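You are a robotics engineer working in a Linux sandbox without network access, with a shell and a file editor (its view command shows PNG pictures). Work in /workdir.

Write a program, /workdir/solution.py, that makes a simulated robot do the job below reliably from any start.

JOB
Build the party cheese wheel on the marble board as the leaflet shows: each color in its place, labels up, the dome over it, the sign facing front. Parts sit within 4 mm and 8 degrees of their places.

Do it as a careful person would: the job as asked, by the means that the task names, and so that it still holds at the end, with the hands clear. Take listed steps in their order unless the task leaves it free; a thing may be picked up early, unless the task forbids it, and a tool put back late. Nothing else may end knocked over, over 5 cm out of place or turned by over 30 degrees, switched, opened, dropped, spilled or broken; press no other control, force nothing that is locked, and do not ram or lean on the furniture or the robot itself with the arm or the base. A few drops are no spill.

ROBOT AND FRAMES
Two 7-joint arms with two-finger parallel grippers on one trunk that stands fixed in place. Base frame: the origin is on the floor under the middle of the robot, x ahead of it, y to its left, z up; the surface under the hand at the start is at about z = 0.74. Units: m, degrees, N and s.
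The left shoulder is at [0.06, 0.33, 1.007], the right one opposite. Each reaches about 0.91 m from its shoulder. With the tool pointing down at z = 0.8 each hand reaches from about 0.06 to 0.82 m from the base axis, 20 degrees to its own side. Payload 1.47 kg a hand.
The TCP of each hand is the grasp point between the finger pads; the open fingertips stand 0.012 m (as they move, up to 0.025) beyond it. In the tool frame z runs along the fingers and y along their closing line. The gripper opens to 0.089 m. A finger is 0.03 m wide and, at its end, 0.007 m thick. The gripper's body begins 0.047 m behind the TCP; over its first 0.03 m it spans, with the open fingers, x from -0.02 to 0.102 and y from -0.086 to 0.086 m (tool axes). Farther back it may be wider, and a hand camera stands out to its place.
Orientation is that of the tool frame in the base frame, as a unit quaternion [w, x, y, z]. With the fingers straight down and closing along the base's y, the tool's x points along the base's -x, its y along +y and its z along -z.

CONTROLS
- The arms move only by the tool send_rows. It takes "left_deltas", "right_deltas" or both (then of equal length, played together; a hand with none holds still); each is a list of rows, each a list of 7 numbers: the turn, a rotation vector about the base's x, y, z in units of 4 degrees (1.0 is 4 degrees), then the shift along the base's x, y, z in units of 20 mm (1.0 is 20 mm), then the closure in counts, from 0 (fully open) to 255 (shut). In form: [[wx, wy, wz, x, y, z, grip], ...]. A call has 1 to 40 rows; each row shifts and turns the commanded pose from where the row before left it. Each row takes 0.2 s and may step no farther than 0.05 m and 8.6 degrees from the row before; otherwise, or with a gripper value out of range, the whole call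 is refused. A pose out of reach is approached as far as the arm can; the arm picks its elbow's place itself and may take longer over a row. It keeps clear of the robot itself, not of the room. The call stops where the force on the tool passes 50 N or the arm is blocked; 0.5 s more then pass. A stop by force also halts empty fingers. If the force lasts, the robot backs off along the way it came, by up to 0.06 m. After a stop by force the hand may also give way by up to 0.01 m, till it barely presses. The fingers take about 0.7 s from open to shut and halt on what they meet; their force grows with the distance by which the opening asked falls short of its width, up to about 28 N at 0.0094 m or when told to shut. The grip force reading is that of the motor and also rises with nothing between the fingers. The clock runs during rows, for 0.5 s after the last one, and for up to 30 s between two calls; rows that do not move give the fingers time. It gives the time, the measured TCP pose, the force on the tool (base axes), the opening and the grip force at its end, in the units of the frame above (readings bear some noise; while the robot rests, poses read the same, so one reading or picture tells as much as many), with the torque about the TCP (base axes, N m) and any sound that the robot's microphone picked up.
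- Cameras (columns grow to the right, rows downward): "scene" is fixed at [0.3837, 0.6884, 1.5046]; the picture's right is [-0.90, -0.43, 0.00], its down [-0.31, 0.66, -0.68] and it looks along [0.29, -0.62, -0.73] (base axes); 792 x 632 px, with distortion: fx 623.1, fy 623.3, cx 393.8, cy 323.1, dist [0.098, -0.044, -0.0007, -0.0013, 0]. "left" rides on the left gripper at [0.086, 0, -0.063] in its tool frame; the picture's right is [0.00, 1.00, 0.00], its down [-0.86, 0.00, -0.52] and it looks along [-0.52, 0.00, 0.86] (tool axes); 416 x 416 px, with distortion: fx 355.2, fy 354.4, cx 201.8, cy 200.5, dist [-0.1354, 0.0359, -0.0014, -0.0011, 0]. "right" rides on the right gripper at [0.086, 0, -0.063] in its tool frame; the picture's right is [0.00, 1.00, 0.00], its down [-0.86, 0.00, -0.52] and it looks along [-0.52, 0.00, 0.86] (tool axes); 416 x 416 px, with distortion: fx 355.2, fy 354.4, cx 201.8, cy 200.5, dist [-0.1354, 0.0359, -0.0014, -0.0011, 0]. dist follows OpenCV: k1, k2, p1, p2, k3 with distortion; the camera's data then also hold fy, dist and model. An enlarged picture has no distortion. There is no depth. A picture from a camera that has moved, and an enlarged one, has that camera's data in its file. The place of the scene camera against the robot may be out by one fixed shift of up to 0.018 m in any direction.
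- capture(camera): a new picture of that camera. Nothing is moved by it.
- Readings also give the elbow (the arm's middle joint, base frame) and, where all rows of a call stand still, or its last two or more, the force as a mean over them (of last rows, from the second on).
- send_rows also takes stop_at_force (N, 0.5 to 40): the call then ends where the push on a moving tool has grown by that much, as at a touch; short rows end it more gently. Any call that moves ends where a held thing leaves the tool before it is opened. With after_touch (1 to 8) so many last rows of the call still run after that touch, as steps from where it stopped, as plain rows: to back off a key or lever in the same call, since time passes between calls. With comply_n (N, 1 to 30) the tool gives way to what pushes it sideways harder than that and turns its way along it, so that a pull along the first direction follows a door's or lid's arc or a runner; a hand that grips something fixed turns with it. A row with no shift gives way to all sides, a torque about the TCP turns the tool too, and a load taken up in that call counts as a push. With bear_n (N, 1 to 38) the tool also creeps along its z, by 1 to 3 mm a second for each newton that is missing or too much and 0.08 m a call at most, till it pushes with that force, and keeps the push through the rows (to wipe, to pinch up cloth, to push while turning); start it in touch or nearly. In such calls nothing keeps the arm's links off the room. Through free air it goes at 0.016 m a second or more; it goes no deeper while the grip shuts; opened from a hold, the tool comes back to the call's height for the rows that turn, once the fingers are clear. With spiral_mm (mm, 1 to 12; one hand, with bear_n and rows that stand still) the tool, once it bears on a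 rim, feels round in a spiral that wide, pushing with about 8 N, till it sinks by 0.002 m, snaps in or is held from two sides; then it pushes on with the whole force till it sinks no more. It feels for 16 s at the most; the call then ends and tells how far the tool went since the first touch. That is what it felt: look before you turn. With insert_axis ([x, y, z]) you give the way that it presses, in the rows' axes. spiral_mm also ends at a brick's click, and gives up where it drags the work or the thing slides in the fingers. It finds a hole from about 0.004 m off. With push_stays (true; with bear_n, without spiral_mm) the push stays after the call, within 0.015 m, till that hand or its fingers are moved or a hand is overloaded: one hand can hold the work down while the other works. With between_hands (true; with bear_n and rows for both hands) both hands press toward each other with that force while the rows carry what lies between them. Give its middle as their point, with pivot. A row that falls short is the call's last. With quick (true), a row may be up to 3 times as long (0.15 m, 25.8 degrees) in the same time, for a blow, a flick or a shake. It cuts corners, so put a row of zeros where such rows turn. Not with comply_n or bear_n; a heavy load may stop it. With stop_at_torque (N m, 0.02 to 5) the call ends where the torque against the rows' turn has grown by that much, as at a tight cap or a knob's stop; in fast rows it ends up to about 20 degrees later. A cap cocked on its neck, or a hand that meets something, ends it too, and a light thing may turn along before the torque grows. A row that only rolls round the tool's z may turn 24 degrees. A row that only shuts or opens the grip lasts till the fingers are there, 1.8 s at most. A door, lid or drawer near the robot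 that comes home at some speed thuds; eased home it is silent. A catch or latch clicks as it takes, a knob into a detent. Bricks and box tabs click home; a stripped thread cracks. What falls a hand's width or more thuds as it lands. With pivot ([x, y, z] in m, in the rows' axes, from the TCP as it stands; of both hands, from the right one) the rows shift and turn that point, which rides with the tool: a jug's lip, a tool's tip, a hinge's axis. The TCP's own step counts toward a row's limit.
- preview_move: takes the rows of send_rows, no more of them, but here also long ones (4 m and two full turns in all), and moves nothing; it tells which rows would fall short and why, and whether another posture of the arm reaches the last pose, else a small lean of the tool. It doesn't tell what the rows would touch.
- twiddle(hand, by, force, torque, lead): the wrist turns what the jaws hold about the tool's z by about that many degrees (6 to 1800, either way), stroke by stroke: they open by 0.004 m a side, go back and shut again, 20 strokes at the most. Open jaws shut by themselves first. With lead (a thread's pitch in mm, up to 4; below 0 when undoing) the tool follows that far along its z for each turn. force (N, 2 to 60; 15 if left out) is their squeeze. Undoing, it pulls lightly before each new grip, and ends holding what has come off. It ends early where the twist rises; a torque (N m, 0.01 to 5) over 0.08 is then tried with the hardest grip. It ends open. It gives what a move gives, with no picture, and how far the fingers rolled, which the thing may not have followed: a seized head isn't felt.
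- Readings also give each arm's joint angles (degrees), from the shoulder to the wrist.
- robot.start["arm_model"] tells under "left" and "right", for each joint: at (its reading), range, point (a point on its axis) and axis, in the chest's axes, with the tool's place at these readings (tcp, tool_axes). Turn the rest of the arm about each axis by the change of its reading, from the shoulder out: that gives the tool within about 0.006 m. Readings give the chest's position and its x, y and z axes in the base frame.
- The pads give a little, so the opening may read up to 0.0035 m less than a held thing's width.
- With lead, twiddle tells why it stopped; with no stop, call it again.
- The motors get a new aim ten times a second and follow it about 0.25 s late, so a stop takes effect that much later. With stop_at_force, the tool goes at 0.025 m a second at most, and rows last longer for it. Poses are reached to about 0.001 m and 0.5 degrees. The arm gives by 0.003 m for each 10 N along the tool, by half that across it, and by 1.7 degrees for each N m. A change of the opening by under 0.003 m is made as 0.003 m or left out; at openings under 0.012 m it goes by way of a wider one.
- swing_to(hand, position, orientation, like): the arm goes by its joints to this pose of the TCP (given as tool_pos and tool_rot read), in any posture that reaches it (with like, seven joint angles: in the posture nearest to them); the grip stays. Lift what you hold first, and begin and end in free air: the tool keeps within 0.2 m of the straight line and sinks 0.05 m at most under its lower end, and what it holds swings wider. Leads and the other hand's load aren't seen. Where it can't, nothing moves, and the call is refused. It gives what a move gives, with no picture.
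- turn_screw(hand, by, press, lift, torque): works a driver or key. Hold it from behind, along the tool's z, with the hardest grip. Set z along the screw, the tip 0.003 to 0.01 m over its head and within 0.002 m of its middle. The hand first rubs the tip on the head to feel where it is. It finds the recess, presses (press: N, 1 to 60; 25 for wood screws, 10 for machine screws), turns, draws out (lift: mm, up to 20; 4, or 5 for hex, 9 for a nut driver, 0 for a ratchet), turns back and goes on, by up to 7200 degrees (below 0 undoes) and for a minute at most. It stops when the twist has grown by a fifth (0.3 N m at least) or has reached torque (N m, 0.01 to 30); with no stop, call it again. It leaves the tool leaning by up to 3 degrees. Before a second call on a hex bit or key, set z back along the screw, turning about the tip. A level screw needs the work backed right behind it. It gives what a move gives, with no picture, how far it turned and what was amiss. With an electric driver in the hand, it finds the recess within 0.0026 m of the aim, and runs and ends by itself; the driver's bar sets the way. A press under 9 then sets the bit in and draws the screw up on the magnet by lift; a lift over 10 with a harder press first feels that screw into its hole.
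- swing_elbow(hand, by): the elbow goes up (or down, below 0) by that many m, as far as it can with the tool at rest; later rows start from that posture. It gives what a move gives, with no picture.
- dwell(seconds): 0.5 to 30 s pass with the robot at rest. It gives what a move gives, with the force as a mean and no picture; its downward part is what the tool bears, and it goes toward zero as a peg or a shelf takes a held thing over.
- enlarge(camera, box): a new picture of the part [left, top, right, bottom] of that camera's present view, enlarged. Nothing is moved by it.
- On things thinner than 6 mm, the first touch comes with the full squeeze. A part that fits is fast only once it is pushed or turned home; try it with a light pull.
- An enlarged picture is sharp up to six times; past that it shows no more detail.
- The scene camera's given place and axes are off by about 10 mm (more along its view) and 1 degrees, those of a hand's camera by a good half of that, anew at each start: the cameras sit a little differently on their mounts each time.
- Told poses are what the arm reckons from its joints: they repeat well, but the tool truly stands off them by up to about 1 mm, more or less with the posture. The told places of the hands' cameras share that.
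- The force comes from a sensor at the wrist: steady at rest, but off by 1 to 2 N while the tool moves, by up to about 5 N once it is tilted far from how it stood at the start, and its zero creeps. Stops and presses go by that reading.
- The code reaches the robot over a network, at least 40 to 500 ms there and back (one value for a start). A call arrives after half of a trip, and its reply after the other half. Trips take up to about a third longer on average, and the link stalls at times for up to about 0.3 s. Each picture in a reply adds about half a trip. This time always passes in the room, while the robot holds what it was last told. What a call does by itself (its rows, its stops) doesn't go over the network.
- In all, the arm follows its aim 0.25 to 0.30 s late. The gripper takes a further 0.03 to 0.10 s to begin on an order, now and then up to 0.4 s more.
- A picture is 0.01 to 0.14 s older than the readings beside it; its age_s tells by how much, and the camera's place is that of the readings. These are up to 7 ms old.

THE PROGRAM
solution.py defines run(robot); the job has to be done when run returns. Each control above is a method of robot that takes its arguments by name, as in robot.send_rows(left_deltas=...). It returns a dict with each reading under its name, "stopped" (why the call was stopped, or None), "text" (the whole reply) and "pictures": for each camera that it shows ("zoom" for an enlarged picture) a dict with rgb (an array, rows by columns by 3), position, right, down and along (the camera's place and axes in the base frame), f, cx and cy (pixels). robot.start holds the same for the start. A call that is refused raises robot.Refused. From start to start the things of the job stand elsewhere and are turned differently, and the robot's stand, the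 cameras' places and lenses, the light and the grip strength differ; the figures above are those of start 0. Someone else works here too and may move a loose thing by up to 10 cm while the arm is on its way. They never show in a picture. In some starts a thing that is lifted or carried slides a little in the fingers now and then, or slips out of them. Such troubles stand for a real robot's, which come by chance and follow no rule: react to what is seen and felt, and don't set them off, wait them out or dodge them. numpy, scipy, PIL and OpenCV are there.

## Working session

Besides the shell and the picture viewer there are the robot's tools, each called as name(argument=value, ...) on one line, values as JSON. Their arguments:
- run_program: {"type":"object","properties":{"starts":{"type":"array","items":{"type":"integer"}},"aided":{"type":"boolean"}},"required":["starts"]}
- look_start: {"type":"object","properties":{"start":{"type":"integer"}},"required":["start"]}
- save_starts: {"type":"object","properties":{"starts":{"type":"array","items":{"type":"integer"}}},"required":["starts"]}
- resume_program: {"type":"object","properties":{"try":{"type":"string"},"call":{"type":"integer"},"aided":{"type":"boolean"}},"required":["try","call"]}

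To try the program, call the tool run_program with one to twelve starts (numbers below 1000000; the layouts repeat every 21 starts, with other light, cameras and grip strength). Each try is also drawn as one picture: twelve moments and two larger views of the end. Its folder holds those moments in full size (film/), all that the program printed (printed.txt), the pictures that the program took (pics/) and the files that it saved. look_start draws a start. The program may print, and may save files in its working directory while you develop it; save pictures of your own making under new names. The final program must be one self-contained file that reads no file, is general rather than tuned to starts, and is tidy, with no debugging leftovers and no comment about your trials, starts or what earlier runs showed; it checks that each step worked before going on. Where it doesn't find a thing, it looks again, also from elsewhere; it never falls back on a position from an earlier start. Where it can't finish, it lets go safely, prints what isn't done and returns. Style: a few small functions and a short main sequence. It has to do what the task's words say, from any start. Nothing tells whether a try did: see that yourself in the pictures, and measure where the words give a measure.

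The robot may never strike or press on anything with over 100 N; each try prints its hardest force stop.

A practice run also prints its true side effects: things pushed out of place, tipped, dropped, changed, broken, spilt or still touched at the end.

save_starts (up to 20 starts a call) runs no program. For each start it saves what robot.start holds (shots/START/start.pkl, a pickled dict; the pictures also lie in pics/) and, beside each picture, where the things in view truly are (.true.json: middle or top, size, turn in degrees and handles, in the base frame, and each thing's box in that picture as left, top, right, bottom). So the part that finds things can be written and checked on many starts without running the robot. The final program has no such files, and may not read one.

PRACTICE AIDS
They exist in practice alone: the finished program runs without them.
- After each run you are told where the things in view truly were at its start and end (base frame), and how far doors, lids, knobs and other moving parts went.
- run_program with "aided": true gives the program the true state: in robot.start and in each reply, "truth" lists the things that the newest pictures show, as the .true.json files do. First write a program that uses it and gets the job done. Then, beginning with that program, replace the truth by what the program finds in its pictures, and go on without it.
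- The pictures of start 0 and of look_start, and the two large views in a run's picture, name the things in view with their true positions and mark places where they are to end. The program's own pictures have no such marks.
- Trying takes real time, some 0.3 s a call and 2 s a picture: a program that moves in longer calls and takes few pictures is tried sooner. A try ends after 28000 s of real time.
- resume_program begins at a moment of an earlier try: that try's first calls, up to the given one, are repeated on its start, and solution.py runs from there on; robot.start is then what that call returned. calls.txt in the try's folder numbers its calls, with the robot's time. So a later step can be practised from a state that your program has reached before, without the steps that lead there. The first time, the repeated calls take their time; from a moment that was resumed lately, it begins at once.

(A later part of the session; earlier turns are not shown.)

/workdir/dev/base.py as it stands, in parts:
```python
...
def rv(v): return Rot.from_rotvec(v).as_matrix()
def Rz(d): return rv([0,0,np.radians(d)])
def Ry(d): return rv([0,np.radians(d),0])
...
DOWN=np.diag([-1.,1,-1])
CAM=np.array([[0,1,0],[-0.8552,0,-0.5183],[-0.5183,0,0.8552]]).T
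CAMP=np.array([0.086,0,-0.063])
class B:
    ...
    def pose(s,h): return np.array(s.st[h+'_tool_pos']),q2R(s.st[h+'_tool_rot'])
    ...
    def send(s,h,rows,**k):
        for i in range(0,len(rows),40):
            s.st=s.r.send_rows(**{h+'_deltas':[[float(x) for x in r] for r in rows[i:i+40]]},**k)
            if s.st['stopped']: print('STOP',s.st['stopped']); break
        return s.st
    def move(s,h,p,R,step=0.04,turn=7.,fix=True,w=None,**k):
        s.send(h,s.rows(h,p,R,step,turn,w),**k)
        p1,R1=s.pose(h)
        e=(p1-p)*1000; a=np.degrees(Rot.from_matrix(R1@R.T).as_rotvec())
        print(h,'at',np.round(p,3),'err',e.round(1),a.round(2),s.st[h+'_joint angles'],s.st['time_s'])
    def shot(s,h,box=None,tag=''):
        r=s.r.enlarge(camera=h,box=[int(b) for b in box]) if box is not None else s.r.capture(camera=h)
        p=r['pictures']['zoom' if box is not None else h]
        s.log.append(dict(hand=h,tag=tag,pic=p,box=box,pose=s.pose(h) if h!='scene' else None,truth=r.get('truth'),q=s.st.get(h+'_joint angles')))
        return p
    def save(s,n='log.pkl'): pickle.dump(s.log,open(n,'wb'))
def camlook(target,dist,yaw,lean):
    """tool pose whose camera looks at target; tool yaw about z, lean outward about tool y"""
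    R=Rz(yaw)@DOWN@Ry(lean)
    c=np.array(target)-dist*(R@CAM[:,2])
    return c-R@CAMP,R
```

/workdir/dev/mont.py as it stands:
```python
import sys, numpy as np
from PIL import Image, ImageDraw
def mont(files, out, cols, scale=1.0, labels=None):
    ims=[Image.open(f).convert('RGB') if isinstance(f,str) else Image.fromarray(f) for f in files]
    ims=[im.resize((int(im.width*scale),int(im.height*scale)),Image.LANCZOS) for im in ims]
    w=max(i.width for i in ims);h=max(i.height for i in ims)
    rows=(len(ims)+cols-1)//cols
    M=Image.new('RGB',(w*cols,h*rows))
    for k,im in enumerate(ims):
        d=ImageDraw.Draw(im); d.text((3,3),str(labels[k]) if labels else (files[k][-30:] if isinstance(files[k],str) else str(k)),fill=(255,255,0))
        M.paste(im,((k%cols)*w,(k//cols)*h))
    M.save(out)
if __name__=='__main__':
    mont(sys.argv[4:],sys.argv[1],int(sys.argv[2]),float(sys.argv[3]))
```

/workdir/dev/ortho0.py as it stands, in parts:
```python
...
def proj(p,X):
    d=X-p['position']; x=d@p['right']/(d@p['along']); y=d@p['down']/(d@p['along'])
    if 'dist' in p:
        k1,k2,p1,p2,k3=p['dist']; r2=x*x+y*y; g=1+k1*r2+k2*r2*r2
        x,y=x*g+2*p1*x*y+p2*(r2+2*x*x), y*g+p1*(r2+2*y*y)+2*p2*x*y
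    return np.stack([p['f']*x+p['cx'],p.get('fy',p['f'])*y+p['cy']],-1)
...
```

View /workdir/dev/m1.png

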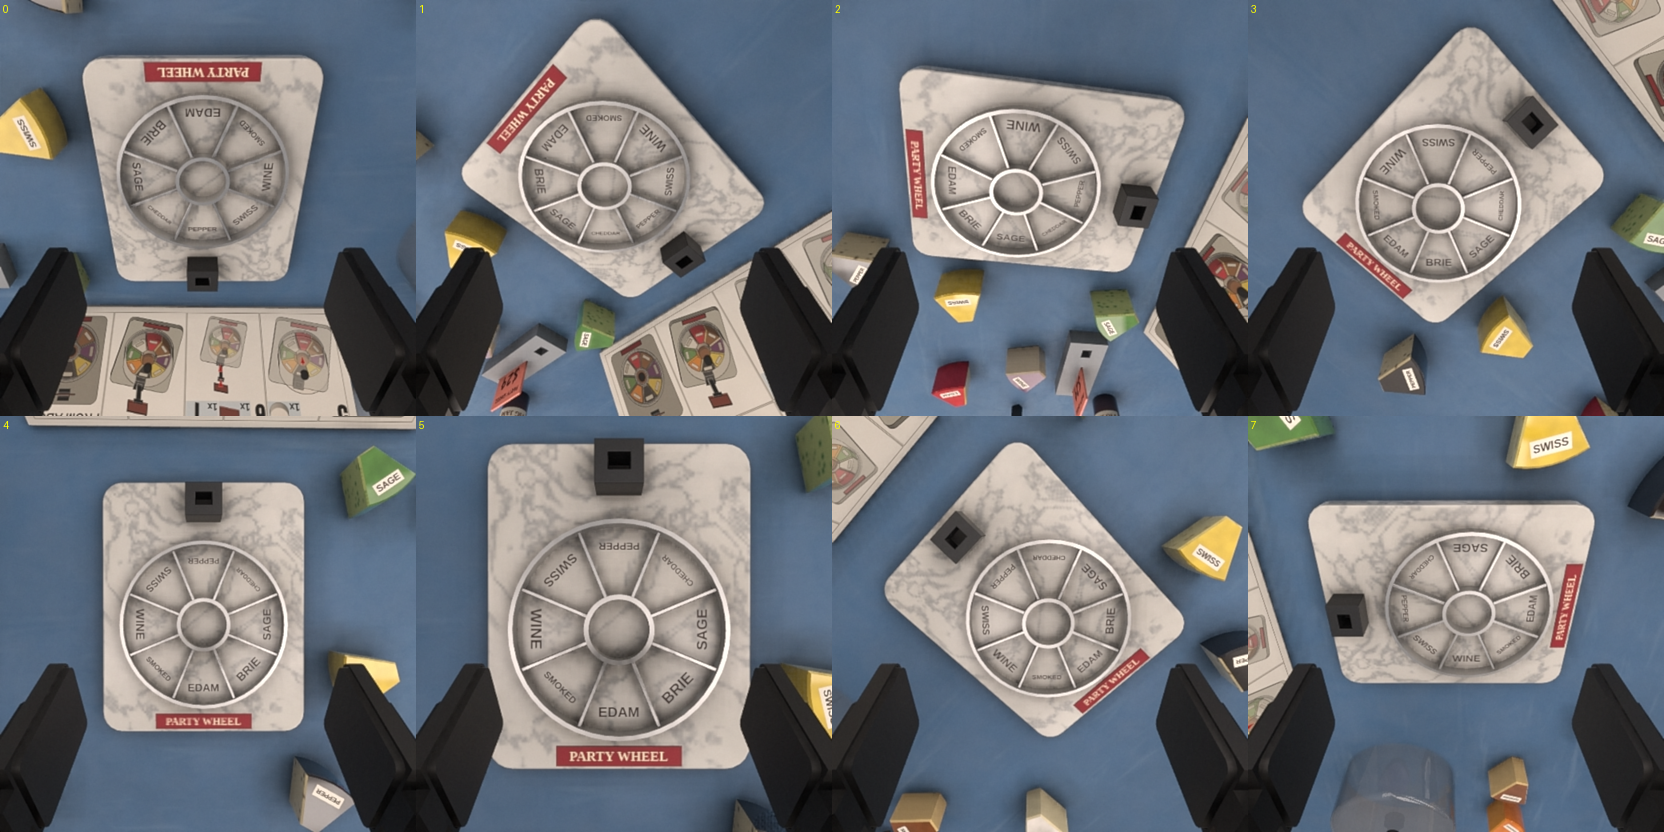

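View /workdir/dev/m2.png

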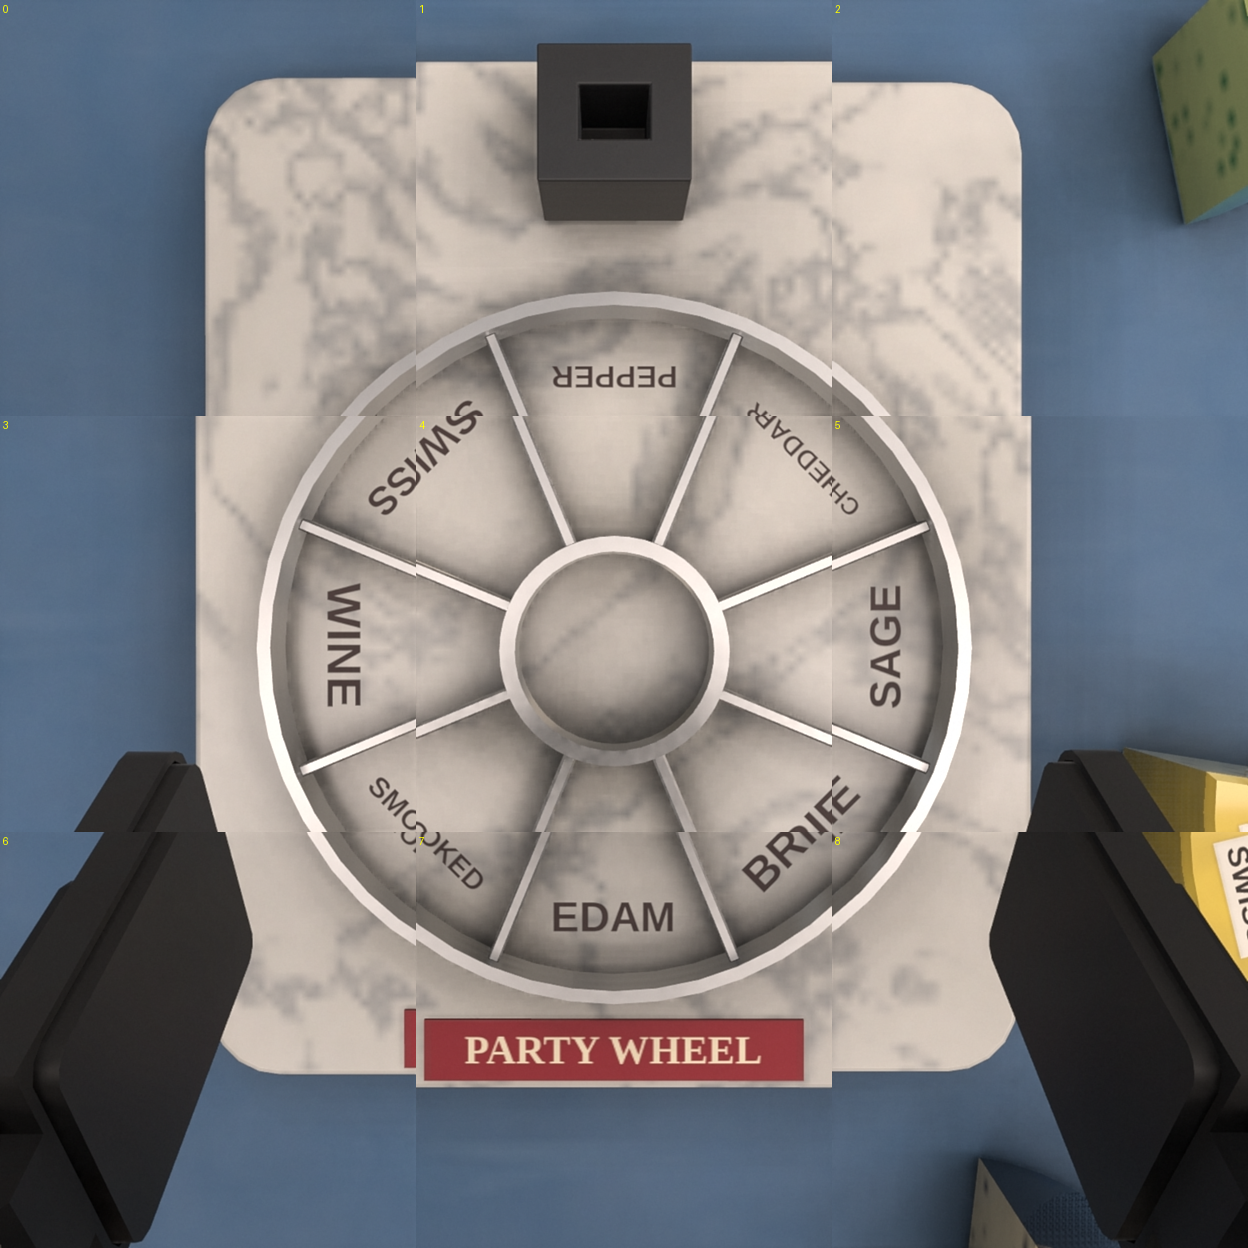

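```bash
cd /workdir; cat > dev/geo.py <<'E'
import numpy as np, cv2, pickle, sys
sys.path.insert(0,'/workdir/dev')
from base import *
from scipy.optimize import least_squares
from scipy.ndimage import map_coordinates, gaussian_filter
def cam(l,cal):
    p=l['pic']; R=np.stack([p['right'],p['down'],p['along']],1); u,_,vt=np.linalg.svd(R); R=u@vt
    return p['position']+R@cal[:3], R@rv(cal[3:6])
def proj(l,cal,X):
    c,R=cam(l,cal); d=(X-c)@R; p=l['pic']; f=p['f']*(1+(cal[6] if len(cal)>6 else 0))
    return np.stack([f*d[...,0]/d[...,2]+p['cx'],f*d[...,1]/d[...,2]+p['cy']],-1)
def loop(P,z,n=6,closed=True):
    P=np.array(P,float); Q=np.roll(P,-1,0)
    if not closed: P,Q=P[:-1],Q[:-1]
    t=((np.arange(n)+.5)/n*.8+.1)[None,:,None]
    X=(P[:,None]*(1-t)+Q[:,None]*t).reshape(-1,2); T=np.repeat(Q-P,n,0)
    return np.c_[X,np.full(len(X),z)],np.c_[T/np.linalg.norm(T,axis=1,keepdims=True),np.zeros(len(X))]
def rect(cx,cy,a,b): return [[cx-a/2,cy-b/2],[cx+a/2,cy-b/2],[cx+a/2,cy+b/2],[cx-a/2,cy+b/2]]
def circ(r,n=40): a=np.arange(n)*2*np.pi/n; return np.c_[r*np.cos(a),r*np.sin(a)]
def match(l,uv,uv2,w):
    img=l.setdefault('sm',gaussian_filter(l['pic']['rgb'].astype(np.float32),(0.8,0.8,0)))
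    t=uv2-uv; t/=np.linalg.norm(t,axis=1,keepdims=True); n=np.c_[-t[:,1],t[:,0]]
    s=np.arange(-w-1,w+1.01,.5); S=uv[:,None]+s[None,:,None]*n[:,None]
    V=cv2.remap(img,S[...,0].astype(np.float32),S[...,1].astype(np.float32),cv2.INTER_LINEAR,borderMode=cv2.BORDER_REPLICATE)
    G=np.linalg.norm(V[:,2:]-V[:,:-2],axis=2); s=s[1:-1]
    pk=(G[:,1:-1]>=G[:,:-2])&(G[:,1:-1]>=G[:,2:])
    sc=np.where(pk,np.sqrt(G[:,1:-1])*np.exp(-(s[1:-1]/w)**2),0); k=sc.argmax(1)+1; i=np.arange(len(k))
    a,b,c=G[i,k-1],G[i,k],G[i,k+1]; off=s[k]+.25*(a-c)/np.minimum(a-2*b+c,-1e-6)
    H,W=img.shape[:2]
    ok=(sc.max(1)>0)&(b>3)&(uv[:,0]>3)&(uv[:,0]<W-4)&(uv[:,1]>3)&(uv[:,1]<H-4)
    return uv+off[:,None]*n,n,ok
def draw(l,uv,scale=2):
    im=cv2.resize(l['pic']['rgb'],None,fx=scale,fy=scale,interpolation=cv2.INTER_CUBIC)
    for u in uv:
        if abs(u).max()<3000: cv2.circle(im,tuple(int(x*16) for x in (u+.5)*scale-.5),16,(0,255,0),-1,cv2.LINE_AA,4)
    return im
E
cat > dev/cal1.py <<'E'
from geo import *
from mont import mont
L=[l for l in pickle.load(open('/workdir/runs/005_start3/log.pkl','rb')) if l['box'] is not None]
# SIFT bundle adjustment
sift=cv2.SIFT_create(contrastThreshold=0.01)
cal=np.zeros(7)
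def back(l,cal,uv,z):
    c,R=cam(l,cal); p=l['pic']; d=np.c_[(uv-[p['cx'],p['cy']])/p['f']/(1+cal[6]),np.ones(len(uv))]@R.T
    return c+d*((z-c[2])/d[:,2])[:,None]
F=[]
for l in L:
    k,d=sift.detectAndCompute(cv2.cvtColor(l['pic']['rgb'],cv2.COLOR_RGB2GRAY),None); uv=np.array([x.pt for x in k])-.25
    X=back(l,cal,uv,.758); m=(abs(X[:,0]-.618)<.12)&(abs(X[:,1]-.005)<.095); F.append((uv[m],d[m],X[m]))
M=[]
for i in range(len(L)):
    for j in range(i):
        if np.allclose(L[i]['pose'][0],L[j]['pose'][0]) or len(F[i][0])<3 or len(F[j][0])<3: continue
        mm=[a for a,b in cv2.BFMatcher().knnMatch(F[i][1],F[j][1],k=2) if a.distance<.7*b.distance and np.linalg.norm(F[i][2][a.queryIdx]-F[j][2][a.trainIdx])<.02]
        if mm: M.append((i,j,F[i][0][[a.queryIdx for a in mm]],F[j][0][[a.trainIdx for a in mm]]))
print(sum(len(m[2]) for m in M))
for free in (0,1):
    def res(x): 
        c=x[:7].copy(); c[6]*=free
        return np.concatenate([(back(L[i],c,a,x[7])-back(L[j],c,b,x[7]))[:,:2].ravel() for i,j,a,b in M])*1000
    r=least_squares(res,np.r_[cal,.758],loss='cauchy',f_scale=.5); print(r.x.round(5),np.degrees(r.x[3:6]),np.median(abs(r.fun)))
    if not free: np.save('/workdir/dev/cal3.npy',r.x)
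E
cd dev; python3 cal1.py
```

```text
14591
[-2.330e-03  6.400e-03 -5.860e-03 -2.110e-03  6.600e-04 -4.780e-03
 -2.072e-02  7.607e-01] [-0.1207445   0.0380216  -0.27412949] 0.23146602476855488
[-2.3300e-03  6.3200e-03 -5.8800e-03 -2.2500e-03  7.0000e-04 -4.8900e-03
  4.7400e-03  7.6067e-01] [-0.12906734  0.04026627 -0.28023698] 0.2307491043471513
```

```bash
cd /workdir/dev; cat > cal2.py <<'E'
from geo import *
from mont import mont
L=[l for l in pickle.load(open('/workdir/runs/005_start3/log.pkl','rb')) if l['box'] is not None]
x0=np.load('cal3.npy')
P=dict(bx=.618,by=.005,yaw=0,zt=.020,a=.26,b=.21,wx=-.02,ro=.0865,ri=.083,zr=.030,r2o=.0275,r2i=.024,z2=.030,sx=.104,sa=.032,sb=.036,zs=.046,ha=.0126,hb=.016,px=-.119,pa=.015,pb=.095,dw=.002,zd=.030)
names=list(P)
def model(v):
    p=dict(zip(names,v)); E=[]
    a,b=p['a']/2,p['b']/2
    for s in ([[-a,-b+.025],[-a,b-.025]],[[a,-b+.025],[a,-.03]],[[a,.03],[a,b-.025]],[[-a+.025,b],[a-.025,b]],[[-a+.025,-b],[a-.025,-b]]): E.append(loop(s,p['zt'],16,False))
    w=np.array([p['wx'],0])
    for r,z in (('ro','zr'),('ri','zr'),('r2o','z2'),('r2i','z2')): E.append(loop(circ(p[r],48 if z=='zr' else 24)+w,p[z],1))
    E.append(loop(rect(p['sx'],0,p['sa'],p['sb']),p['zs'],5)); E.append(loop(rect(p['sx'],0,p['ha'],p['hb']),p['zs'],3))
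    E.append(loop(rect(p['px'],0,p['pa'],p['pb']),p['zt'],8))
    for k in range(8):
        R=Rz(22.5+45*k)[:2,:2]
        for s in (-1,1): E.append(loop(np.array([[.03,s*p['dw']/2],[.078,s*p['dw']/2]])@R.T+w,p['zd'],4,False))
    X=np.vstack([e[0] for e in E]);T=np.vstack([e[1] for e in E]); R=Rz(p['yaw'])
    return X@R.T+[p['bx'],p['by'],.74],T@R.T
x=np.r_[x0[:6],0,list(P.values())]
for w in (6,4,3,2,2):
    X,T=model(x[7:]); C=[match(l,proj(l,x[:7],X),proj(l,x[:7],X+T*1e-3),w*l['pic']['f']/700) for l in L]
    def res(x):
        X,T=model(x[7:]); c=x[:7].copy(); c[6]*=float(sys.argv[1])
        return np.concatenate([(((proj(l,c,X)-m)*n).sum(1)*700/l['pic']['f'])[ok] for l,(m,n,ok) in zip(L,C)])
    r=least_squares(res,x,loss='cauchy',f_scale=w/4,x_scale='jac'); x=r.x; x[6]*=float(sys.argv[1])
print(np.median(abs(r.fun)),x[:7].round(5),{n:round(float(v),4) for n,v in zip(names,x[7:])})
np.save('cal3b.npy',x[:7])
X,T=model(x[7:]); sel=[l for l in L if l['box']==[104,104,312,312]]
mont([draw(l,proj(l,x[:7],X),1.5) for l in (sel[0],sel[3],sel[4])],'m1.png',3)
E
python3 cal2.py 1; python3 cal2.py 0
```

```text
0.5395360266296217 [-0.00212  0.00661 -0.00712 -0.00209  0.00025 -0.0042  -0.00361] {'bx': 0.6176, 'by': 0.0045, 'yaw': 0.2243, 'zt': 0.0203, 'a': 0.2602, 'b': 0.2101, 'wx': -0.0192, 'ro': 0.0859, 'ri': 0.0824, 'zr': 0.0322, 'r2o': 0.0272, 'r2i': 0.0245, 'z2': 0.0282, 'sx': 0.1044, 'sa': 0.032, 'sb': 0.0358, 'zs': 0.0466, 'ha': 0.0125, 'hb': 0.0165, 'px': -0.1196, 'pa': 0.0159, 'pb': 0.1009, 'dw': 0.0, 'zd': 0.0292}
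0.5512235830067752 [-0.00207  0.00661 -0.00707 -0.00202  0.00015 -0.00372 -0.     ] {'bx': 0.6176, 'by': 0.0045, 'yaw': 0.1993, 'zt': 0.0201, 'a': 0.2594, 'b': 0.2094, 'wx': -0.0192, 'ro': 0.0856, 'ri': 0.0821, 'zr': 0.0322, 'r2o': 0.0271, 'r2i': 0.0244, 'z2': 0.0281, 'sx': 0.1041, 'sa': 0.0319, 'sb': 0.0357, 'zs': 0.0464, 'ha': 0.0125, 'hb': 0.0164, 'px': -0.1192, 'pa': 0.0158, 'pb': 0.1005, 'dw': -0.0, 'zd': 0.0291}
```

View /workdir/dev/m1.png

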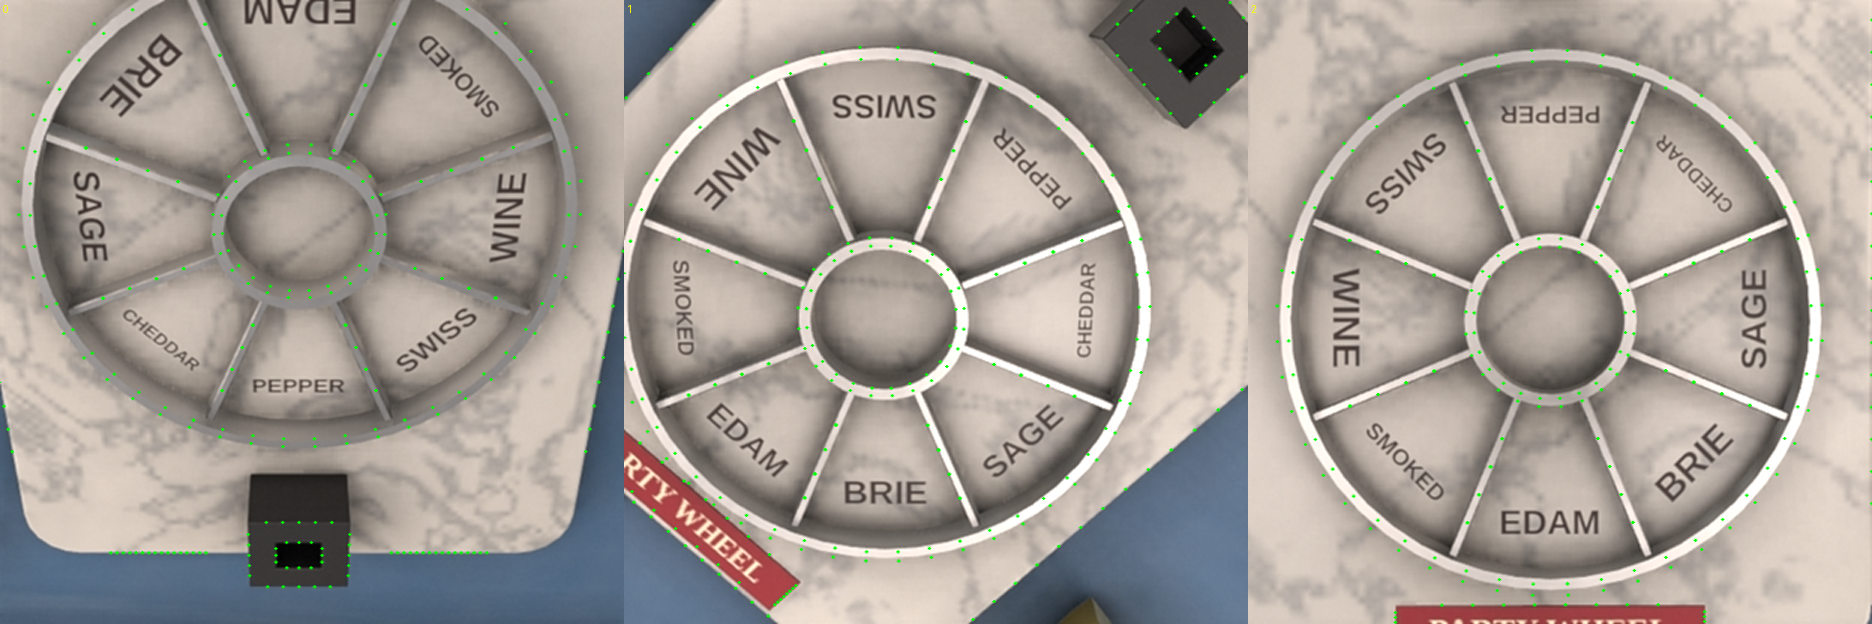

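```bash
cd /workdir; cat > dev/e2.py <<'E'
def zoom_on(b,h,X,r):
    p,R=b.pose(h); c=p+R@CAMP+R@CAM@np.array([-.0021,.0066,-.0071]); d=(np.array(X)-c)@(R@CAM)
    x=d[:2]/d[2]; r2=x@x; uv=355*x*(1-.1354*r2+.0359*r2*r2)+[201.8,200.5]; w=max(35,355*r/d[2])
    lo=np.clip(uv-w,0,416-2*w); return [lo[0],lo[1],lo[0]+2*w,lo[1]+2*w]
def run(robot):
    b=B(robot)
    b.move('left',[0.35,0.45,1.08],DOWN)
    h='right'
    T={'edam':([.539,-.366,.762],.05),'wine':([.647,-.304,.762],.05),'post':([.646,-.467,.798],.07),'posttop':([.646,-.467,.845],.03),'jar':([.801,-.427,.772],.05),'sign':([.731,-.32,.775],.09)}
    for yaw,lean,dist,c in [(0,-30,.40,[.66,-.39,.79]),(-40,-20,.40,[.66,-.39,.79]),(0,0,.40,[.68,-.39,.79]),(-90,0,.40,[.66,-.39,.79]),(-180,31.2,.38,[.68,-.39,.79]),(-180,10,.38,[.6,-.39,.79]),(-270,0,.40,[.66,-.39,.79])]:
        p,R=camlook(c,dist,yaw,lean)
        if yaw==-180 and lean>30: b.move(h,p,Rz(-135)@DOWN@Ry(20))
        b.move(h,p,R)
        robot.dwell(seconds=.5)
        for n,(X,r) in T.items(): b.shot(h,zoom_on(b,h,X,r),n)
    for yaw,lean,dist in [(-270,-20,.6),(-300,-10,.55)]:
        p,R=camlook([.7,.337,.8],dist,yaw,lean); b.move(h,p,R); b.shot(h,zoom_on(b,h,[.7,.337,.8],.12),'dome'); b.shot(h,zoom_on(b,h,[.7,.337,.84],.03),'knob')
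    b.move('left',[0.5,0.25,1.0],Rz(0)@DOWN)
    R=Rz(-270)@DOWN@Ry(-58.8); b.move(h,np.array([.5,-.25,1.1])-R@CAMP,R)
    b.shot(h,zoom_on(b,h,[.5,.25,1.1],.19),'grip'); b.log[-1]['other']=b.pose('left')
    b.move('left',[0.5,0.25,1.0],Rz(90)@DOWN)
    b.shot(h,zoom_on(b,h,[.5,.25,1.1],.19),'grip'); b.log[-1]['other']=b.pose('left')
    for g in (0,80,110,170,255):
        b.grip['left']=g; b.send('left',[[0]*6+[g]]); print(g,b.st['left_width'],b.st['left_grip_force'])
        b.shot(h,zoom_on(b,h,[.5,.25,1.04],.09),'fing'); b.log[-1]['other']=b.pose('left')
    b.save()
E
cat dev/base.py dev/e2.py > solution.py
```

```text
(no output)
```

run_program(starts=[3])

```text
start 3: the program ran to its end; ended at 80 s after 79 calls; force stops 0; side effects: none; picture: runs/006_start3/film.png
truly, at the start (base frame, m): edam cheese piece middle [0.539, -0.366, 0.762], turned -154.0 degrees; brie cheese piece middle [0.418, 0.195, 0.762], turned -113.0 degrees; sage cheese piece middle [0.747, -0.166, 0.762], turned -56.0 degrees; cheddar cheese piece middle [0.529, 0.411, 0.762], turned -50.0 degrees; pepper cheese piece middle [0.423, -0.11, 0.762], turned 61.0 degrees; swiss cheese piece middle [0.548, -0.159, 0.762], turned -166.0 degrees; wine cheese piece middle [0.647, -0.304, 0.762], turned -52.0 degrees; smoked cheese piece middle [0.525, 0.304, 0.762], turned 160.0 degrees; fig jam jar middle [0.801, -0.427, 0.772], turned -147.0 degrees; cheese dome middle [0.7, 0.337, 0.794], turned -91.0 degrees; sign post middle [0.646, -0.467, 0.798], turned 35.0 degrees; wheel price sign middle [0.731, -0.334, 0.779], turned -90.0 degrees; marble board middle [0.618, 0.005, 0.763], turned -90.0 degrees; sign block middle [0.73, -0.31, 0.751], turned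 -90.0 degrees
truly, at the end (base frame, m): edam cheese piece middle [0.539, -0.366, 0.762], turned -154.0 degrees; brie cheese piece middle [0.418, 0.195, 0.762], turned -113.0 degrees; sage cheese piece middle [0.747, -0.166, 0.762], turned -56.0 degrees; cheddar cheese piece middle [0.529, 0.411, 0.762], turned -50.0 degrees; pepper cheese piece middle [0.423, -0.11, 0.762], turned 61.0 degrees; wine cheese piece middle [0.647, -0.304, 0.762], turned -52.0 degrees; smoked cheese piece middle [0.525, 0.304, 0.762], turned 160.0 degrees; fig jam jar middle [0.801, -0.427, 0.772], turned -147.0 degrees; cheese dome middle [0.7, 0.337, 0.794], turned -91.0 degrees; sign post middle [0.646, -0.467, 0.798], turned 35.0 degrees; wheel price sign middle [0.731, -0.334, 0.779], turned -90.0 degrees; marble board middle [0.618, 0.005, 0.763], turned -90.0 degrees
left at [0.35 0.45 1.08] err [ 0.4 -0.7  0. ] [0. 0. 0.] [48.6, -53.1, -42.4, 124.9, -33.0, 98.1, -165.2] 3.0
right at [ 0.415 -0.39   0.971] err [-0.1 -0.1  0.2] [ 0.25 -0.13 -0.05] [45.5, -69.4, -52.1, 158.2, -64.2, 57.5, -146.0] 5.1
right at [ 0.5   -0.255  1.011] err [0.5 0.8 0. ] [-0.17  0.32 -0.2 ] [69.6, -20.8, -46.3, 126.8, -37.1, 63.9, -100.2] 11.6
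right at [ 0.559 -0.39   1.069] err [-0.4  0.5  0.5] [ 0.34 -0.11  0.23] [101.7, -28.8, -89.3, 93.5, -28.5, 87.1, -166.2] 18.1
right at [ 0.66  -0.269  1.069] err [-0.5 -1.3 -0.4] [ 0.24  0.08 -0.32] [153.8, -37.7, -123.8, 61.3, -30.4, 94.7, -68.9] 25.7
right at [ 0.639 -0.39   1.072] err [0.2 0.6 0. ] [-0.26 -0.2   0.21] [117.8, -18.7, -120.1, 91.3, -1.1, 65.9, -50.4] 32.3
right at [ 0.639 -0.39   1.072] err [-0.1 -0.3  0.6] [ 0.05 -0.12  0.25] [108.0, 4.0, -116.2, 113.7, 12.3, 37.5, -15.2] 34.6
right at [ 0.664 -0.39   1.067] err [ 0.6  0.6 -0.8] [ 0.15  0.13 -0.45] [133.2, -26.4, -125.1, 79.7, -22.6, 74.9, 7.8] 40.7
right at [ 0.66  -0.511  1.069] err [ 0.2 -0.1  0.2] [ 0.   -0.16  0.16] [145.6, -39.8, -143.4, 48.9, -22.6, 96.6, 82.4] 48.5
right at [ 0.7   -0.028  1.146] err [ -16.5 -197.   -32. ] [-7.66 -0.35  0.1 ] [175.6, -50.4, -138.4, 22.4, -20.7, 108.6, 105.6] 56.0
right at [0.567 0.106 1.167] err [  51.3 -151.6  -24.7] [ 0.86 -0.59 13.4 ] [175.1, -51.2, -93.1, 42.7, -54.2, 105.8, 152.2] 60.2
left at [0.5  0.25 1.  ] err [ 0.5  0.6 -0.1] [0.11 0.23 0.11] [80.2, -13.2, -64.8, 116.9, -12.8, 69.5, -159.3] 63.4
right at [ 0.5   -0.152  1.141] err [ 0.4 -0.2  0.3] [-0.01 -0.22  0.06] [113.4, -89.4, -58.5, 114.9, -40.9, 69.2, 144.4] 66.0
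left at [0.5  0.25 1.  ] err [0.  0.7 0.1] [ 0.16 -0.    0.  ] [63.9, -8.8, -50.8, 117.4, -7.4, 68.4, -73.7] 70.1
0 0.0888 0.0
80 0.0608 0.0
110 0.0508 0.0
170 0.03 0.1
255 0.0 17.9
```

```bash
cd /workdir/dev; cat > v2.py <<'E'
import pickle,sys
from mont import mont
L=pickle.load(open('../runs/006_start3/log.pkl','rb'))
ims=[];lab=[]
for t in ('edam','post','posttop','jar','sign'):
    s=[l for l in L if l['tag']==t]
    for k in (0,1,3,4,6): ims.append(s[k]['pic']['rgb']); lab.append(t+str(k))
mont(ims,'m1.png',5,0.8,lab)
s=[l for l in L if l['tag'] in('dome','knob','grip','fing')]
mont([l['pic']['rgb'] for l in s],'m2.png',4,1)
E
python3 v2.py
```

```text
(no output)
```

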